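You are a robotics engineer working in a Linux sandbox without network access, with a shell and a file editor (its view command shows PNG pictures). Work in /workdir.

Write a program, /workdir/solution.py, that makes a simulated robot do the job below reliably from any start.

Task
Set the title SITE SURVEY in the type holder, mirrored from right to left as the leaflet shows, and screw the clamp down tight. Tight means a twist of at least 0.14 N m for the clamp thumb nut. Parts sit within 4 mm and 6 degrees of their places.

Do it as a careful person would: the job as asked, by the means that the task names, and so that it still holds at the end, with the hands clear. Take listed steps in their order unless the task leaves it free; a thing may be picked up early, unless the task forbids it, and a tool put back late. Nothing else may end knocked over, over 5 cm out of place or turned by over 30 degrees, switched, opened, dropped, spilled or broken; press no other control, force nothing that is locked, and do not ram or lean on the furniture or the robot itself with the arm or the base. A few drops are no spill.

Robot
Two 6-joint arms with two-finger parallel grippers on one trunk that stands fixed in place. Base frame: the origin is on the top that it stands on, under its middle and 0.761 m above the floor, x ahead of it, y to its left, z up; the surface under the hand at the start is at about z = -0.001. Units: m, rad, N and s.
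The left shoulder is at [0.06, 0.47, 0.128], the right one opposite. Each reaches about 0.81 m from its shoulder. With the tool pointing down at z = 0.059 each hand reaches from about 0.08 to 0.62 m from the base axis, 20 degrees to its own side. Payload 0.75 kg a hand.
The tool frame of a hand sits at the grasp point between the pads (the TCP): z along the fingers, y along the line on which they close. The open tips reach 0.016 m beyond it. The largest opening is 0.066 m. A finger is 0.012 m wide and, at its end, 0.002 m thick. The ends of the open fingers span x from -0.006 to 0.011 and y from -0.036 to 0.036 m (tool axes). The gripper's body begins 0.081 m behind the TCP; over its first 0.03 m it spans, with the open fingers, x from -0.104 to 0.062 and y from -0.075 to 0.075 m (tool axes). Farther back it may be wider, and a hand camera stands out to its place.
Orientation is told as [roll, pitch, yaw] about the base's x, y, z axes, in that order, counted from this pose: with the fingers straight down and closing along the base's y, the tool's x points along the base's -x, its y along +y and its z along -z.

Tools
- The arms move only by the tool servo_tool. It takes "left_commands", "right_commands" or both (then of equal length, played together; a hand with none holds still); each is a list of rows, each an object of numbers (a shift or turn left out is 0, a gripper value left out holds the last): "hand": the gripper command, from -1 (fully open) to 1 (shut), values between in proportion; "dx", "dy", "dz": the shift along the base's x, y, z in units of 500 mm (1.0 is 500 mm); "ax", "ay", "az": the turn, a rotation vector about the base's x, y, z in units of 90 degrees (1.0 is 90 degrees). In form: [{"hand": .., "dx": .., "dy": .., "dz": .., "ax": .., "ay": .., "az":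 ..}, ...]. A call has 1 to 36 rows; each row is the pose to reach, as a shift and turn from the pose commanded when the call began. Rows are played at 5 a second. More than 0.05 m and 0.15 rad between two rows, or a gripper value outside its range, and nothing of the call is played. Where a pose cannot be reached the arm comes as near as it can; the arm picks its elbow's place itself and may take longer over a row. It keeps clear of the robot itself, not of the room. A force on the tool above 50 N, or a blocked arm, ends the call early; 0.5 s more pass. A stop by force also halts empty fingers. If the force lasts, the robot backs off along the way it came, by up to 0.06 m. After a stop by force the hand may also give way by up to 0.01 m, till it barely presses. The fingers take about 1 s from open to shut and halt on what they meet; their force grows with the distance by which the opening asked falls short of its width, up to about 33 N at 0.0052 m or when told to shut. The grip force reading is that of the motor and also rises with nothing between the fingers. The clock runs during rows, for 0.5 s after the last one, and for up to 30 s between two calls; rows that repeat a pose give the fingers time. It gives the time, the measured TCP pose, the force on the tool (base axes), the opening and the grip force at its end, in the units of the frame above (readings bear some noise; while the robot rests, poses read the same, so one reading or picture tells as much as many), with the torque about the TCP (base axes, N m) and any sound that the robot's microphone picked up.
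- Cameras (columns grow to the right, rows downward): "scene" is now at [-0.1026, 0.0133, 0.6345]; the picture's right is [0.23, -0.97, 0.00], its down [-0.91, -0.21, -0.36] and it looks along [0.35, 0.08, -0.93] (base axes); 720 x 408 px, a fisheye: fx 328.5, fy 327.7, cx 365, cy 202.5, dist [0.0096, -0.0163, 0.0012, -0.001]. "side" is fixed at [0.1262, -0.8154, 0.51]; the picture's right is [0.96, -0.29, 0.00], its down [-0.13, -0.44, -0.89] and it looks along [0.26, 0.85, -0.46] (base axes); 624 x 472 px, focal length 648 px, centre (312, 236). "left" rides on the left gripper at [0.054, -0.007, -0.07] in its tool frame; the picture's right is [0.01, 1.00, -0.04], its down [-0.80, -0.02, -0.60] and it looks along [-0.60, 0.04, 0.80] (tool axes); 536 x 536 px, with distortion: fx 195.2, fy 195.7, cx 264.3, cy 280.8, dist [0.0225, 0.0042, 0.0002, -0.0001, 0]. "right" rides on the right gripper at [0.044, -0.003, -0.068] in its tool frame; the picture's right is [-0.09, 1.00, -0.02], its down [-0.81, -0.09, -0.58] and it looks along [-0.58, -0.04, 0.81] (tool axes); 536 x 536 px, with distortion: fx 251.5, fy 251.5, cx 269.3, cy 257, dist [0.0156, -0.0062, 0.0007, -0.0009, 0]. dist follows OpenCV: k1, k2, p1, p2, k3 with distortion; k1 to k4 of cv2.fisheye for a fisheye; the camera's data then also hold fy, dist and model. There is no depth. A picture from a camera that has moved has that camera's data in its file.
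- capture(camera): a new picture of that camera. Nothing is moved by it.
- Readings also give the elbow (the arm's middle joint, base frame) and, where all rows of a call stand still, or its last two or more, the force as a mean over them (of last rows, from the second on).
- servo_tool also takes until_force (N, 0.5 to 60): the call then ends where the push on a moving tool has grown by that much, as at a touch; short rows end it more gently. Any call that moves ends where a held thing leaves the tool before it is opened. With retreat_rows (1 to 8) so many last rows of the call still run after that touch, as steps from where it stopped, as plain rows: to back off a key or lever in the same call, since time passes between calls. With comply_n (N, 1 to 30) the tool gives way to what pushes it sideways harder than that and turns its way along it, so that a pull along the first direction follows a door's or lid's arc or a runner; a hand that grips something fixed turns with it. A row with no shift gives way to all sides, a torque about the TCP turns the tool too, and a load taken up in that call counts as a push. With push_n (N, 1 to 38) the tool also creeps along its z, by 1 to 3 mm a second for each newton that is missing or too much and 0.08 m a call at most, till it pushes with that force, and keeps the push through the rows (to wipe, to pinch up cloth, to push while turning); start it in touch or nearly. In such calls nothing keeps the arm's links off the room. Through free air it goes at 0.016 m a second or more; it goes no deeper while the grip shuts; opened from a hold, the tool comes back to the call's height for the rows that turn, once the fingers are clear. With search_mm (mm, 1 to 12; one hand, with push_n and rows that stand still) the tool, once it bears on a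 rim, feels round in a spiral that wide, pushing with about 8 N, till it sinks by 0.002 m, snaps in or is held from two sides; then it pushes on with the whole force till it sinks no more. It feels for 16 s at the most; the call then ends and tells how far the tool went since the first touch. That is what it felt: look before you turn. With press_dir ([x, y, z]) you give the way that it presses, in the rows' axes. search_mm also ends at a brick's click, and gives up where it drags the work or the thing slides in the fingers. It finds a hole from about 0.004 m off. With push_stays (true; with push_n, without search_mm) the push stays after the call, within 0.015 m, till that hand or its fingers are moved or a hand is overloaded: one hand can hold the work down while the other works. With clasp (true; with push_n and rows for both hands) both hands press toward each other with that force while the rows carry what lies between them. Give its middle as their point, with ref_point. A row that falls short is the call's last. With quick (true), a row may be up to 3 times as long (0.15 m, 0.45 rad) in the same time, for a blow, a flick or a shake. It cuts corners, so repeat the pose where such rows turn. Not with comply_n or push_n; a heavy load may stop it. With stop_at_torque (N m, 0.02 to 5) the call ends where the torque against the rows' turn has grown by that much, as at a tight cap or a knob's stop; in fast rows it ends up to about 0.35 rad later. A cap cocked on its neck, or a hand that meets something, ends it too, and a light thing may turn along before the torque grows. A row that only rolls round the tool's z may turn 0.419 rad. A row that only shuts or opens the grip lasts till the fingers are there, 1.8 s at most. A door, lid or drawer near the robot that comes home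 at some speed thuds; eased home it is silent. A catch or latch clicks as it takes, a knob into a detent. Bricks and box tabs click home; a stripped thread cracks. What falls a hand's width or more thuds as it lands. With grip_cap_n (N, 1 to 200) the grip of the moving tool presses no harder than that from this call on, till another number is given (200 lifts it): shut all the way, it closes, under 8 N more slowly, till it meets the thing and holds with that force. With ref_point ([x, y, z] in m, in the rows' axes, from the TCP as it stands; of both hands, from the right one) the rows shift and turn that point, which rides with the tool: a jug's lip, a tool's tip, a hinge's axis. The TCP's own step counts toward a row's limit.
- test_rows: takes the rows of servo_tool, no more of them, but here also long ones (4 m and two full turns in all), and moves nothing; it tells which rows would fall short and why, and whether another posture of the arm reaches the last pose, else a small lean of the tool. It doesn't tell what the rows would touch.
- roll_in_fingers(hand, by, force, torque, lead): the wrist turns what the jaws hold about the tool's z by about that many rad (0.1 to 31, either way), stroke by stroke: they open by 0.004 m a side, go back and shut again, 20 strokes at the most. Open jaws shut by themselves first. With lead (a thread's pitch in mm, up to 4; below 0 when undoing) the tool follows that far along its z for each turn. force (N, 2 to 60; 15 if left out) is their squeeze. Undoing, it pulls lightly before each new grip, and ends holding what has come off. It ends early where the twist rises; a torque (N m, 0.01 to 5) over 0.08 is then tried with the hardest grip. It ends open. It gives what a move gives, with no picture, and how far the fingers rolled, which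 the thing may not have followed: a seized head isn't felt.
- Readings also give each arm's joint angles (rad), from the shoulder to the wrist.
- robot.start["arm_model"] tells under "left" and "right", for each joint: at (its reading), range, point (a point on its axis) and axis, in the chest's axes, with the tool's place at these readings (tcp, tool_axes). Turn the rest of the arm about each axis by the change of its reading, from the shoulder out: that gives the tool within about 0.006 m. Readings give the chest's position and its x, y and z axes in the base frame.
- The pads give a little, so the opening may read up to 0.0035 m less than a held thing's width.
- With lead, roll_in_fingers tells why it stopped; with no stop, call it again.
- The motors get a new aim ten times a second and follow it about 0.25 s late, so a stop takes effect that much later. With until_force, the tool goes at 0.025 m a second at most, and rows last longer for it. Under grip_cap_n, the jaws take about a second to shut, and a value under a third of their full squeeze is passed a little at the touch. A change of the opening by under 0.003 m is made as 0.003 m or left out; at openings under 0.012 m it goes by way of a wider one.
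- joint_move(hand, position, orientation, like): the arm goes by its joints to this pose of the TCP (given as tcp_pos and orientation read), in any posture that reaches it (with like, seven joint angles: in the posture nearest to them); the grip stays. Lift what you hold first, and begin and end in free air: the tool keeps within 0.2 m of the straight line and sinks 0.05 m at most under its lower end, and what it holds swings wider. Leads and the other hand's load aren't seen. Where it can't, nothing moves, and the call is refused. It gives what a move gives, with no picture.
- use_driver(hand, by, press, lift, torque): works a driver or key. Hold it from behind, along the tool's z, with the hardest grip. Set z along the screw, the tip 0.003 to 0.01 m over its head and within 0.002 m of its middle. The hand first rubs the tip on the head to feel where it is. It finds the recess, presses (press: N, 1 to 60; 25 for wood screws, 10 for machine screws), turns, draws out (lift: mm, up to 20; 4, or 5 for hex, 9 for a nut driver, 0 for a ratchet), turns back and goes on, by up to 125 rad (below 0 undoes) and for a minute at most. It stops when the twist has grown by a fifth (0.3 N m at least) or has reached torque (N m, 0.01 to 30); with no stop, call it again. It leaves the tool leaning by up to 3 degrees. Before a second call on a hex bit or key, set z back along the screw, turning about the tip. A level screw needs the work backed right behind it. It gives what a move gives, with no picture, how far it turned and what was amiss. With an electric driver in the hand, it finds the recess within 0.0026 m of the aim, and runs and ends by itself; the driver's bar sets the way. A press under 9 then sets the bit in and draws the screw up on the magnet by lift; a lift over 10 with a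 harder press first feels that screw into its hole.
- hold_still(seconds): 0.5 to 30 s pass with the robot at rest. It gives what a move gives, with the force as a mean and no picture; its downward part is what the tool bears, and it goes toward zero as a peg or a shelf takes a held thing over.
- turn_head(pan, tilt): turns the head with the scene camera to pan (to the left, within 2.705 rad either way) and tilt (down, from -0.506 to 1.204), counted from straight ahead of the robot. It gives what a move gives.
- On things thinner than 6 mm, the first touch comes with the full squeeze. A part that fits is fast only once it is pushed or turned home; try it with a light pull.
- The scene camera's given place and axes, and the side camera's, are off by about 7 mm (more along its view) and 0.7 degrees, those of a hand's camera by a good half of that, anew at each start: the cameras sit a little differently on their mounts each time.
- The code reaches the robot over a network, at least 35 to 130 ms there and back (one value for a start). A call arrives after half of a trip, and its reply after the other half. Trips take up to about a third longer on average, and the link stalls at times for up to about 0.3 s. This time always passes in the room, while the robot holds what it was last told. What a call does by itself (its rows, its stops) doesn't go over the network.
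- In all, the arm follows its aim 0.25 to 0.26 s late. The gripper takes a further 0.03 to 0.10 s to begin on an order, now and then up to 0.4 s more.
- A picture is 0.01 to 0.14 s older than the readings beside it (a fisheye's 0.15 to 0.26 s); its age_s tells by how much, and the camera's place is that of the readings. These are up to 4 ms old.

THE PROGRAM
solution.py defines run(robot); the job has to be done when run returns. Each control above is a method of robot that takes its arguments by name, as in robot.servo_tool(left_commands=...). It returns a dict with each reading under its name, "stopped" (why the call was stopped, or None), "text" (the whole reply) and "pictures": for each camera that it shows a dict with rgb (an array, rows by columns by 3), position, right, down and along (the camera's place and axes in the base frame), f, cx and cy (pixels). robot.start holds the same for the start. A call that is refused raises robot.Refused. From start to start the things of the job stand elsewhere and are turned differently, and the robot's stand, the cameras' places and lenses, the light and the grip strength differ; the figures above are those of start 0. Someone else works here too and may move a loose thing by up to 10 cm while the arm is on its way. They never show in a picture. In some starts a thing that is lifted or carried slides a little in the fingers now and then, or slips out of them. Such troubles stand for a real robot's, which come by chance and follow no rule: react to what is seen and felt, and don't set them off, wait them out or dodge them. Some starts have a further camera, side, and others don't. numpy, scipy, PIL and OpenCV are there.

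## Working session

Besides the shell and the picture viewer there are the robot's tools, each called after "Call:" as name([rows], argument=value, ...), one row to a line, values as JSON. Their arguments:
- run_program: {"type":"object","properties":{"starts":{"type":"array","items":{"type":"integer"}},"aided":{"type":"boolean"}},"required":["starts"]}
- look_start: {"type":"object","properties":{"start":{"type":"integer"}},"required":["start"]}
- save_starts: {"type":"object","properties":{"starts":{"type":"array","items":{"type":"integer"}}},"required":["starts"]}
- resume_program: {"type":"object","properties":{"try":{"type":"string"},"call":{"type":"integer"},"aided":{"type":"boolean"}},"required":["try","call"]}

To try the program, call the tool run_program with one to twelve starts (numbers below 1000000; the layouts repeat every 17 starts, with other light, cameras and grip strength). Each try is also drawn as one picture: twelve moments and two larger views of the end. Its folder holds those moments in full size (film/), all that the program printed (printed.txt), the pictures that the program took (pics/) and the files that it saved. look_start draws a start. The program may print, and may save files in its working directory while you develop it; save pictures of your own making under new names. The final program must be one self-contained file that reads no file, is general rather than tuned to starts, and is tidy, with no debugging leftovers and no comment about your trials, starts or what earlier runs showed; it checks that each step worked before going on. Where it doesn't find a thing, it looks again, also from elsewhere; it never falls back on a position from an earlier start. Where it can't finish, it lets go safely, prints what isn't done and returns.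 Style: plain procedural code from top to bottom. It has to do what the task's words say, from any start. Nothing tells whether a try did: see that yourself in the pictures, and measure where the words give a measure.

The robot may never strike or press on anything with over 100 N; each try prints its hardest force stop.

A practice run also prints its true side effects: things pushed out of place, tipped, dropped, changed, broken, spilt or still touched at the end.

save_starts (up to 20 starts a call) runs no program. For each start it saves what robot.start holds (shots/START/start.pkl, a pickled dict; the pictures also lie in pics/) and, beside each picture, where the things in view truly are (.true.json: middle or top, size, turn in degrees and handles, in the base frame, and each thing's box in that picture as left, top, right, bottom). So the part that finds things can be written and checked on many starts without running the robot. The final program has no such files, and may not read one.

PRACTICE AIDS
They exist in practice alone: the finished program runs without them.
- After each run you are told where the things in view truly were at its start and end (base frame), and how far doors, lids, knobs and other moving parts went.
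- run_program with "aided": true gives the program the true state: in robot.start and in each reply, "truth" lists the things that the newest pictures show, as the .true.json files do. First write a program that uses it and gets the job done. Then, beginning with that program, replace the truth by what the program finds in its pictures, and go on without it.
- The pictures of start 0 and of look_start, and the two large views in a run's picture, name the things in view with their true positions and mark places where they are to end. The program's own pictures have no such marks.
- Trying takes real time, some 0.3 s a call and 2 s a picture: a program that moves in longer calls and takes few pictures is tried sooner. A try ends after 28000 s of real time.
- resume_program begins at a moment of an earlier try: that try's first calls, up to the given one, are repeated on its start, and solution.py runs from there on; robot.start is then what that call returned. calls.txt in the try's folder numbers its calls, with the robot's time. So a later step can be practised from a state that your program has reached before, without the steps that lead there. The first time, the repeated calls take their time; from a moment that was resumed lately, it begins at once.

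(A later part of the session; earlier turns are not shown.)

Call:
run_program(starts=[204,205,206,207,208,209,210,211])

```text
start 204: the program ran to its end; ended at 826 s after 629 calls; force stops 0; side effects: none; picture: runs/044_start204/film.png
truly, at the start (base frame, m): brass s letter middle [0.383, -0.282, 0.016], turned 154.0 degrees; brass i letter middle [0.362, 0.159, 0.016], turned 36.0 degrees; brass t letter middle [0.437, 0.267, 0.016], turned 73.0 degrees; brass e letter middle [0.226, 0.098, 0.016], turned -64.0 degrees; word spacer middle [0.221, 0.199, 0.014], turned 101.0 degrees; brass s letter middle [0.261, -0.182, 0.016], turned -6.0 degrees; brass u letter middle [0.317, -0.001, 0.016], turned 112.0 degrees; brass r letter middle [0.494, -0.171, 0.016], turned -120.0 degrees; brass v letter middle [0.233, 0.249, 0.016], turned -53.0 degrees; brass e letter middle [0.442, -0.14, 0.016], turned -171.0 degrees; brass y letter middle [0.342, 0.238, 0.016], turned -144.0 degrees; type clamp bar middle [0.269, 0.012, 0.015], turned 91.0 degrees; clamp thumb nut middle [0.271, 0.282, 0.015], turned 47.0 degrees; clamp thumb nut middle [0.458, -0.309, 0.015], turned -178.0 degrees; brass l letter middle [0.351, -0.251, 0.017], turned -87.0 degrees; type holder middle [0.429, 0.025, 0.019], turned -87.0 degrees
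truly, at the end (base frame, m): brass s letter middle [0.391, 0.013, 0.026], turned -87.0 degrees; brass i letter middle [0.394, -0.039, 0.026], turned -87.0 degrees; brass t letter middle [0.393, -0.026, 0.026], turned -87.0 degrees; brass e letter middle [0.388, 0.078, 0.026], turned -87.0 degrees; word spacer middle [0.392, 0.0, 0.024], turned -87.0 degrees; brass s letter middle [0.394, -0.051, 0.026], turned -87.0 degrees; brass u letter middle [0.391, 0.029, 0.026], turned -87.0 degrees; brass r letter middle [0.39, 0.045, 0.026], turned -87.0 degrees; brass v letter middle [0.389, 0.062, 0.026], turned -87.0 degrees; brass e letter middle [0.392, -0.012, 0.026], turned -87.0 degrees; brass y letter middle [0.387, 0.093, 0.026], turned -87.0 degrees; type clamp bar middle [0.365, 0.021, 0.019], turned -87.0 degrees; clamp thumb nut middle [0.36, 0.072, 0.032], turned 169.0 degrees; clamp thumb nut middle [0.365, -0.03, 0.032], turned 171.0 degrees; appendix page stack edge middle [0.308, 0.522, 0.0], turned to 0.0 degrees (shut 0.0, open 40.0); summary sheet middle [0.356, -0.534, -0.001], its own corners [[0.259, -0.681, -0.001], [0.474, -0.666, -0.001], [0.454, -0.387, -0.001], [0.239, -0.403, -0.001]], 100% lying open
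truly, parts that move: appendix page stack edge turns from 0 (shut) to 40 (open) degrees: 0 at the start, 0 to 0 on the way, 0 at the end
Looking again, because the part 'S' is no longer where it was
The title is set and both nuts are tight.

start 205: the program ran to its end; ended at 733 s after 599 calls; force stops 0; side effects: none; picture: runs/044_start205/film.png
truly, at the start (base frame, m): brass s letter middle [0.301, -0.046, 0.01], turned -5.0 degrees; brass i letter middle [0.327, 0.42, 0.01], turned -29.0 degrees; brass t letter middle [0.146, 0.308, 0.004], turned -34.0 degrees; brass e letter middle [0.212, -0.058, 0.01], turned -82.0 degrees; word spacer middle [0.449, 0.232, 0.008], turned 153.0 degrees; brass s letter middle [0.322, -0.221, 0.01], turned -95.0 degrees; brass u letter middle [0.213, 0.199, 0.01], turned -127.0 degrees; brass r letter middle [0.159, 0.137, 0.004], turned -77.0 degrees; brass v letter middle [0.331, 0.238, 0.01], turned -131.0 degrees; brass e letter middle [0.196, -0.003, 0.01], turned 159.0 degrees; brass y letter middle [0.195, 0.283, 0.01], turned -61.0 degrees; type clamp bar middle [0.246, 0.086, 0.008], turned 82.0 degrees; clamp thumb nut middle [0.374, 0.392, 0.008], turned -17.0 degrees; clamp thumb nut middle [0.416, -0.183, 0.008], turned 91.0 degrees; type holder middle [0.385, 0.093, 0.013], turned -89.0 degrees; type job board middle [0.339, 0.092, -0.001], turned -89.0 degrees
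truly, at the end (base frame, m): brass s letter middle [0.349, 0.083, 0.019], turned -89.0 degrees; brass i letter middle [0.349, 0.035, 0.019], turned 91.0 degrees; brass t letter middle [0.349, 0.046, 0.019], turned -89.0 degrees; brass e letter middle [0.348, 0.146, 0.019], turned -90.0 degrees; word spacer middle [0.349, 0.071, 0.017], turned -89.0 degrees; brass s letter middle [0.349, 0.023, 0.019], turned -89.0 degrees; brass u letter middle [0.348, 0.098, 0.019], turned -89.0 degrees; brass r letter middle [0.348, 0.113, 0.019], turned -89.0 degrees; brass v letter middle [0.348, 0.129, 0.019], turned -89.0 degrees; brass e letter middle [0.349, 0.06, 0.019], turned -89.0 degrees; brass y letter middle [0.348, 0.16, 0.019], turned -90.0 degrees; type clamp bar middle [0.324, 0.092, 0.012], turned -89.0 degrees; clamp thumb nut middle [0.321, 0.14, 0.025], turned 82.0 degrees; clamp thumb nut middle [0.322, 0.044, 0.025], turned 2.0 degrees; cover letter middle [0.295, -0.465, -0.006], its own corners [[0.189, -0.606, -0.006], [0.405, -0.603, -0.006], [0.4, -0.324, -0.006], [0.184, -0.327, -0.006]], 100% lying open; summary sheet middle [0.294, -0.464, -0.006], its own corners [[0.191, -0.607, -0.006], [0.407, -0.6, -0.006], [0.397, -0.321, -0.006], [0.181, -0.328, -0.006]], 100% lying open
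truly, parts that move: appendix page stack edge turns from 0 (shut) to 40 (open) degrees: 0 at the start, 0 to 0 on the way, 0 at the end; appendix page stack middle turns from 0 (shut) to 40 (open) degrees: -0 at the start, -0 to -0 on the way, -0 at the end
The title is set and both nuts are tight.

start 206: the program ran to its end; ended at 953 s after 717 calls; force stops 0; side effects: none; picture: runs/044_start206/film.png
truly, at the start (base frame, m): brass s letter middle [0.253, 0.007, 0.01], turned 5.0 degrees; brass i letter middle [0.416, 0.092, 0.01], turned -137.0 degrees; brass t letter middle [0.51, 0.145, 0.01], turned 89.0 degrees; brass e letter middle [0.4, -0.223, 0.01], turned 21.0 degrees; word spacer middle [0.251, 0.115, 0.008], turned -134.0 degrees; brass s letter middle [0.254, -0.161, 0.01], turned 45.0 degrees; brass u letter middle [0.219, -0.071, 0.007], turned 65.0 degrees; brass r letter middle [0.427, -0.353, 0.01], turned -37.0 degrees; brass v letter middle [0.362, 0.263, 0.01], turned 58.0 degrees; brass e letter middle [0.229, -0.219, 0.01], turned 129.0 degrees; brass y letter middle [0.327, 0.253, 0.01], turned -152.0 degrees; type clamp bar middle [0.289, -0.049, 0.008], turned -91.0 degrees; clamp thumb nut middle [0.333, 0.075, 0.008], turned 121.0 degrees; clamp thumb nut middle [0.318, -0.378, 0.008], turned 75.0 degrees; type holder middle [0.439, -0.051, 0.013], turned -91.0 degrees; type job board middle [0.393, -0.05, -0.001], turned -91.0 degrees
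truly, at the end (base frame, m): brass s letter middle [0.402, -0.059, 0.019], turned -91.0 degrees; brass i letter middle [0.401, -0.111, 0.019], turned -92.0 degrees; brass t letter middle [0.401, -0.097, 0.019], turned -91.0 degrees; brass e letter middle [0.403, 0.004, 0.019], turned -91.0 degrees; word spacer middle [0.401, -0.071, 0.017], turned -91.0 degrees; brass s letter middle [0.4, -0.122, 0.019], turned 89.0 degrees; brass u letter middle [0.402, -0.043, 0.019], turned -91.0 degrees; brass r letter middle [0.402, -0.027, 0.019], turned -91.0 degrees; brass v letter middle [0.402, -0.011, 0.019], turned -91.0 degrees; brass e letter middle [0.401, -0.083, 0.019], turned -91.0 degrees; brass y letter middle [0.403, 0.019, 0.019], turned -91.0 degrees; type clamp bar middle [0.377, -0.05, 0.012], turned -91.0 degrees; clamp thumb nut middle [0.373, -0.1, 0.025], turned 1.0 degrees; clamp thumb nut middle [0.375, -0.001, 0.025], turned -31.0 degrees; brass l letter middle [0.346, -0.313, 0.009], turned -91.0 degrees; summary sheet middle [0.33, -0.605, -0.007], its own corners [[0.222, -0.744, -0.007], [0.438, -0.744, -0.006], [0.437, -0.465, -0.007], [0.221, -0.465, -0.007]], 100% lying open
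truly, parts that move: appendix page stack edge turns from 0 (shut) to 40 (open) degrees: 0 at the start, 0 to 0 on the way, 0 at the end; appendix page stack middle turns from 0 (shut) to 40 (open) degrees: -0 at the start, -0 to -0 on the way, -0 at the end
Looking again, because the part 'S' is no longer where it was
The title is set and both nuts are tight.

start 207: the program ran to its end; ended at 1052 s after 754 calls; force stops 0; side effects: none; picture: runs/044_start207/film.png
truly, at the start (base frame, m): brass s letter middle [0.202, -0.015, 0.011], turned -175.0 degrees; brass i letter middle [0.306, 0.242, 0.017], turned -41.0 degrees; brass t letter middle [0.352, 0.156, 0.017], turned -77.0 degrees; brass e letter middle [0.316, 0.18, 0.017], turned -54.0 degrees; word spacer middle [0.503, 0.254, 0.014], turned -131.0 degrees; brass s letter middle [0.476, -0.095, 0.017], turned -5.0 degrees; brass u letter middle [0.269, 0.308, 0.017], turned -174.0 degrees; brass r letter middle [0.19, -0.19, 0.011], turned 95.0 degrees; brass v letter middle [0.433, -0.116, 0.017], turned 176.0 degrees; brass e letter middle [0.47, -0.312, 0.017], turned 6.0 degrees; brass y letter middle [0.211, 0.136, 0.01], turned -73.0 degrees; type clamp bar middle [0.295, 0.043, 0.015], turned 78.0 degrees; clamp thumb nut middle [0.373, 0.355, 0.015], turned 128.0 degrees; clamp thumb nut middle [0.34, -0.099, 0.015], turned -91.0 degrees; type holder middle [0.439, 0.027, 0.019], turned -93.0 degrees; type job board middle [0.392, 0.03, 0.005], turned -93.0 degrees
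truly, at the end (base frame, m): brass s letter middle [0.397, -0.044, 0.026], turned -93.0 degrees; brass i letter middle [0.398, -0.032, 0.026], turned 87.0 degrees; brass t letter middle [0.399, -0.02, 0.026], turned -93.0 degrees; brass e letter middle [0.405, 0.085, 0.026], turned -93.0 degrees; word spacer middle [0.4, 0.006, 0.024], turned 87.0 degrees; brass s letter middle [0.401, 0.019, 0.026], turned 87.0 degrees; brass u letter middle [0.402, 0.034, 0.026], turned -93.0 degrees; brass r letter middle [0.403, 0.051, 0.026], turned -93.0 degrees; brass v letter middle [0.404, 0.068, 0.026], turned -94.0 degrees; brass e letter middle [0.399, -0.006, 0.026], turned -93.0 degrees; brass y letter middle [0.406, 0.1, 0.026], turned -94.0 degrees; type clamp bar middle [0.376, 0.03, 0.019], turned -94.0 degrees; clamp thumb nut middle [0.376, 0.081, 0.032], turned -59.0 degrees; clamp thumb nut middle [0.37, -0.02, 0.032], turned 0.0 degrees; cover letter middle [0.305, -0.522, 0.0], its own corners [[0.189, -0.654, 0.0], [0.405, -0.667, 0.0], [0.421, -0.389, 0.0], [0.205, -0.376, 0.0]], 100% lying open; summary sheet middle [0.304, -0.52, 0.0], its own corners [[0.19, -0.655, 0.0], [0.406, -0.664, 0.0], [0.418, -0.386, 0.0], [0.202, -0.377, -0.001]], 100% lying open
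truly, parts that move: appendix page stack edge turns from 0 (shut) to 40 (open) degrees: 0 at the start, 0 to 0 on the way, 0 at the end; appendix page stack middle turns from 0 (shut) to 40 (open) degrees: -0 at the start, -0 to -0 on the way, -0 at the end
Looking again, because the piece 'V' does not stand in its place
Looking again, because the part 'Y' is no longer where it was
The title is set and both nuts are tight.

start 208: the program ran to its end; ended at 2168 s after 1361 calls; force stops 0; side effects: none; picture: runs/044_start208/film.png
truly, at the start (base frame, m): brass s letter middle [0.242, -0.059, 0.007], turned -88.0 degrees; brass i letter middle [0.411, 0.062, 0.007], turned 36.0 degrees; brass t letter middle [0.258, 0.051, 0.007], turned -46.0 degrees; brass e letter middle [0.201, -0.001, 0.001], turned -167.0 degrees; word spacer middle [0.457, 0.123, 0.005], turned -143.0 degrees; brass s letter middle [0.31, -0.251, 0.007], turned 20.0 degrees; brass u letter middle [0.192, -0.138, 0.001], turned -78.0 degrees; brass r letter middle [0.28, -0.152, 0.007], turned 174.0 degrees; brass v letter middle [0.396, 0.274, 0.007], turned 100.0 degrees; brass e letter middle [0.335, -0.399, 0.007], turned 174.0 degrees; brass y letter middle [0.316, 0.226, 0.007], turned 32.0 degrees; type clamp bar middle [0.281, -0.055, 0.005], turned 89.0 degrees; clamp thumb nut middle [0.494, 0.195, 0.005], turned -127.0 degrees; clamp thumb nut middle [0.315, -0.152, 0.005], turned 128.0 degrees; brass l letter middle [0.337, -0.31, 0.008], turned -91.0 degrees; brass a letter middle [0.467, -0.21, 0.007], turned -91.0 degrees
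truly, at the end (base frame, m): brass s letter middle [0.389, -0.067, 0.016], turned 89.0 degrees; brass i letter middle [0.388, -0.117, 0.016], turned -91.0 degrees; brass t letter middle [0.389, -0.105, 0.016], turned -91.0 degrees; brass e letter middle [0.39, -0.005, 0.016], turned -91.0 degrees; word spacer middle [0.389, -0.08, 0.014], turned 89.0 degrees; brass s letter middle [0.388, -0.128, 0.016], turned 89.0 degrees; brass u letter middle [0.389, -0.052, 0.016], turned -91.0 degrees; brass r letter middle [0.389, -0.037, 0.016], turned -91.0 degrees; brass v letter middle [0.389, -0.02, 0.016], turned -91.0 degrees; brass e letter middle [0.389, -0.091, 0.016], turned -91.0 degrees; brass y letter middle [0.39, 0.009, 0.016], turned -91.0 degrees; type clamp bar middle [0.365, -0.058, 0.009], turned -91.0 degrees; clamp thumb nut middle [0.361, -0.106, 0.022], turned 163.0 degrees; clamp thumb nut middle [0.363, -0.01, 0.022], turned 108.0 degrees; appendix page stack edge middle [0.245, 0.471, -0.008], turned to 0.0 degrees (shut 0.0, open 40.0); appendix page stack middle middle [0.289, 0.506, -0.008], turned to 0.0 degrees (shut 0.0, open 40.0)
truly, parts that move: appendix page stack edge turns from 0 (shut) to 40 (open) degrees: 0 at the start, 0 to 0 on the way, 0 at the end; appendix page stack middle turns from 0 (shut) to 40 (open) degrees: 0 at the start, 0 to 0 on the way, 0 at the end
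Looking again, because the right arm was stopped: stopped in row 22 (right hand): the held thing left the tool; the commanded pose is now the measured one
Looking again, because the title does not read as it should
Looking again, because the part 'U' is no longer where it was
Looking again, because the part 'U' was not found
The title is set and both nuts are tight.

start 209: the program ran to its end; ended at 1379 s after 950 calls; force stops 0; side effects: none; picture: runs/044_start209/film.png
truly, at the start (base frame, m): brass s letter middle [0.315, -0.219, 0.01], turned 152.0 degrees; brass i letter middle [0.344, 0.031, 0.01], turned 10.0 degrees; brass t letter middle [0.288, 0.175, 0.01], turned -162.0 degrees; brass e letter middle [0.467, 0.115, 0.01], turned -50.0 degrees; word spacer middle [0.213, 0.222, 0.002], turned 180.0 degrees; brass s letter middle [0.503, -0.269, 0.01], turned -39.0 degrees; brass u letter middle [0.378, 0.298, 0.01], turned 3.0 degrees; brass r letter middle [0.275, -0.268, 0.01], turned -65.0 degrees; brass v letter middle [0.49, 0.182, 0.01], turned -93.0 degrees; brass e letter middle [0.271, 0.127, 0.01], turned -32.0 degrees; brass y letter middle [0.329, 0.271, 0.01], turned 124.0 degrees; type clamp bar middle [0.292, 0.0, 0.009], turned 83.0 degrees; clamp thumb nut middle [0.424, 0.327, 0.009], turned -15.0 degrees; clamp thumb nut middle [0.248, 0.021, 0.009], turned -173.0 degrees; type holder middle [0.441, 0.0, 0.013], turned -92.0 degrees; type job board middle [0.393, 0.001, -0.001], turned -92.0 degrees
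truly, at the end (base frame, m): brass s letter middle [0.396, -0.083, 0.02], turned 88.0 degrees; brass i letter middle [0.396, -0.071, 0.02], turned 88.0 degrees; brass t letter middle [0.397, -0.059, 0.02], turned -92.0 degrees; brass e letter middle [0.398, -0.044, 0.02], turned -92.0 degrees; word spacer middle [0.398, -0.032, 0.018], turned 88.0 degrees; brass s letter middle [0.399, -0.02, 0.02], turned 88.0 degrees; brass u letter middle [0.399, -0.004, 0.02], turned -92.0 degrees; brass r letter middle [0.4, 0.013, 0.02], turned -92.0 degrees; brass v letter middle [0.4, 0.03, 0.02], turned -92.0 degrees; brass e letter middle [0.401, 0.046, 0.02], turned -92.0 degrees; brass y letter middle [0.402, 0.061, 0.02], turned -92.0 degrees; type clamp bar middle [0.373, -0.008, 0.013], turned -92.0 degrees; clamp thumb nut middle [0.372, 0.043, 0.026], turned -77.0 degrees; clamp thumb nut middle [0.368, -0.059, 0.026], turned 34.0 degrees; summary sheet middle [0.321, -0.552, -0.007], its own corners [[0.212, -0.69, -0.007], [0.428, -0.693, -0.006], [0.431, -0.414, -0.007], [0.215, -0.411, -0.007]], 100% lying open; cover letter middle [0.322, -0.553, -0.006], its own corners [[0.21, -0.689, -0.006], [0.426, -0.696, -0.006], [0.434, -0.417, -0.006], [0.219, -0.41, -0.007]], 100% lying open
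truly, parts that move: appendix page stack edge turns from 0 (shut) to 40 (open) degrees: 0 at the start, 0 to 0 on the way, 0 at the end; appendix page stack middle turns from 0 (shut) to 40 (open) degrees: -0 at the start, -0 to -0 on the way, -0 at the end
Looking again, because the part 'T' is no longer where it was
Looking again, because the left arm was stopped: stopped in row 5 (left hand): the held thing left the tool; the commanded pose is now the measured one
Looking again, because the piece 'E' does not stand in its place
Looking again, because the left arm was stopped: stopped in row 6 (left hand): the held thing left the tool; the commanded pose is now the measured one
The title is set and both nuts are tight.

start 210: the program ran to its end; ended at 777 s after 601 calls; force stops 0; side effects: none; picture: runs/044_start210/film.png
truly, at the start (base frame, m): brass s letter middle [0.316, -0.001, 0.007], turned -123.0 degrees; brass i letter middle [0.418, 0.334, 0.007], turned -57.0 degrees; brass t letter middle [0.399, 0.445, 0.007], turned -118.0 degrees; brass e letter middle [0.309, -0.161, 0.007], turned 53.0 degrees; word spacer middle [0.185, 0.31, -0.001], turned -120.0 degrees; brass s letter middle [0.253, 0.024, 0.007], turned -134.0 degrees; brass u letter middle [0.217, 0.423, 0.007], turned -57.0 degrees; brass r letter middle [0.406, -0.198, 0.007], turned -47.0 degrees; brass v letter middle [0.285, 0.229, 0.007], turned -67.0 degrees; brass e letter middle [0.409, 0.012, 0.007], turned 9.0 degrees; brass y letter middle [0.346, 0.469, 0.007], turned 62.0 degrees; type clamp bar middle [0.268, 0.128, 0.006], turned -95.0 degrees; clamp thumb nut middle [0.32, 0.396, 0.006], turned -104.0 degrees; clamp thumb nut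 middle [0.186, 0.216, 0.0], turned -59.0 degrees; cover letter middle [0.362, -0.423, -0.009], its own corners [[0.264, -0.57, -0.009], [0.48, -0.555, -0.009], [0.46, -0.277, -0.009], [0.245, -0.292, -0.01]], 100% lying open; summary sheet middle [0.361, -0.423, -0.01], its own corners [[0.266, -0.571, -0.01], [0.481, -0.552, -0.009], [0.457, -0.274, -0.01], [0.242, -0.293, -0.01]], 100% lying open
truly, at the end (base frame, m): brass s letter middle [0.388, 0.127, 0.017], turned -87.0 degrees; brass i letter middle [0.391, 0.075, 0.017], turned -87.0 degrees; brass t letter middle [0.39, 0.089, 0.017], turned -87.0 degrees; brass e letter middle [0.384, 0.191, 0.017], turned -87.0 degrees; word spacer middle [0.389, 0.115, 0.015], turned 93.0 degrees; brass s letter middle [0.392, 0.064, 0.017], turned -87.0 degrees; brass u letter middle [0.387, 0.143, 0.017], turned -87.0 degrees; brass r letter middle [0.386, 0.159, 0.017], turned -87.0 degrees; brass v letter middle [0.385, 0.176, 0.017], turned -87.0 degrees; brass e letter middle [0.389, 0.103, 0.017], turned -87.0 degrees; brass y letter middle [0.383, 0.206, 0.017], turned -87.0 degrees; type clamp bar middle [0.362, 0.134, 0.009], turned -86.0 degrees; clamp thumb nut middle [0.356, 0.185, 0.023], turned 134.0 degrees; clamp thumb nut middle [0.362, 0.084, 0.023], turned 138.0 degrees; cover letter middle [0.362, -0.423, -0.009], its own corners [[0.264, -0.57, -0.009], [0.48, -0.555, -0.009], [0.46, -0.277, -0.009], [0.245, -0.292, -0.01]], 100% lying open; summary sheet middle [0.361, -0.423, -0.01], its own corners [[0.266, -0.571, -0.01], [0.481, -0.552, -0.009], [0.457, -0.274, -0.01], [0.242, -0.293, -0.01]], 100% lying open
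truly, parts that move: appendix page stack edge turns from 0 (shut) to 40 (open) degrees: 0 at the start, 0 to 0 on the way, 0 at the end; appendix page stack middle turns from 0 (shut) to 40 (open) degrees: -0 at the start, -0 to -0 on the way, -0 at the end
The title is set and both nuts are tight.

start 211: the program ran to its end; ended at 953 s after 724 calls; force stops 0; side effects: none; picture: runs/044_start211/film.png
truly, at the start (base frame, m): brass s letter middle [0.272, -0.048, 0.014], turned 114.0 degrees; brass i letter middle [0.179, 0.015, 0.009], turned 43.0 degrees; brass t letter middle [0.338, 0.37, 0.014], turned -26.0 degrees; brass e letter middle [0.441, -0.216, 0.014], turned 17.0 degrees; word spacer middle [0.455, 0.269, 0.012], turned -156.0 degrees; brass s letter middle [0.449, -0.139, 0.014], turned 4.0 degrees; brass u letter middle [0.332, -0.112, 0.014], turned 9.0 degrees; brass r letter middle [0.335, -0.261, 0.014], turned -175.0 degrees; brass v letter middle [0.276, 0.361, 0.014], turned -101.0 degrees; brass e letter middle [0.17, -0.095, 0.009], turned 90.0 degrees; brass y letter middle [0.374, 0.312, 0.014], turned 24.0 degrees; type clamp bar middle [0.242, 0.056, 0.013], turned -104.0 degrees; clamp thumb nut middle [0.215, 0.187, 0.013], turned 172.0 degrees; clamp thumb nut middle [0.155, 0.153, 0.007], turned -126.0 degrees; type holder middle [0.396, 0.061, 0.017], turned -86.0 degrees; type job board middle [0.35, 0.058, 0.003], turned -86.0 degrees
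truly, at the end (base frame, m): brass s letter middle [0.358, 0.052, 0.024], turned 93.0 degrees; brass i letter middle [0.361, 0.003, 0.024], turned 93.0 degrees; brass t letter middle [0.36, 0.015, 0.024], turned -87.0 degrees; brass e letter middle [0.355, 0.115, 0.024], turned -87.0 degrees; word spacer middle [0.359, 0.04, 0.022], turned 93.0 degrees; brass s letter middle [0.362, -0.008, 0.024], turned -87.0 degrees; brass u letter middle [0.357, 0.068, 0.024], turned -87.0 degrees; brass r letter middle [0.356, 0.083, 0.024], turned -87.0 degrees; brass v letter middle [0.356, 0.1, 0.024], turned -87.0 degrees; brass e letter middle [0.359, 0.029, 0.024], turned -87.0 degrees; brass y letter middle [0.354, 0.129, 0.024], turned -87.0 degrees; type clamp bar middle [0.333, 0.061, 0.017], turned -87.0 degrees; clamp thumb nut middle [0.327, 0.11, 0.03], turned 172.0 degrees; clamp thumb nut middle [0.333, 0.012, 0.03], turned -37.0 degrees; cover letter middle [0.332, -0.5, -0.001], its own corners [[0.234, -0.647, -0.002], [0.449, -0.633, -0.001], [0.431, -0.354, -0.001], [0.216, -0.368, -0.002]], 100% lying open; summary sheet middle [0.331, -0.499, -0.002], its own corners [[0.235, -0.647, -0.002], [0.45, -0.63, -0.002], [0.427, -0.351, -0.002], [0.212, -0.369, -0.002]], 100% lying open
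truly, parts that move: appendix page stack edge turns from 0 (shut) to 40 (open) degrees: 0 at the start, 0 to 0 on the way, 0 at the end
Looking again, because the right arm was stopped: stopped in row 5 (right hand): the held thing left the tool; the commanded pose is now the measured one
The title is set and both nuts are tight.
```

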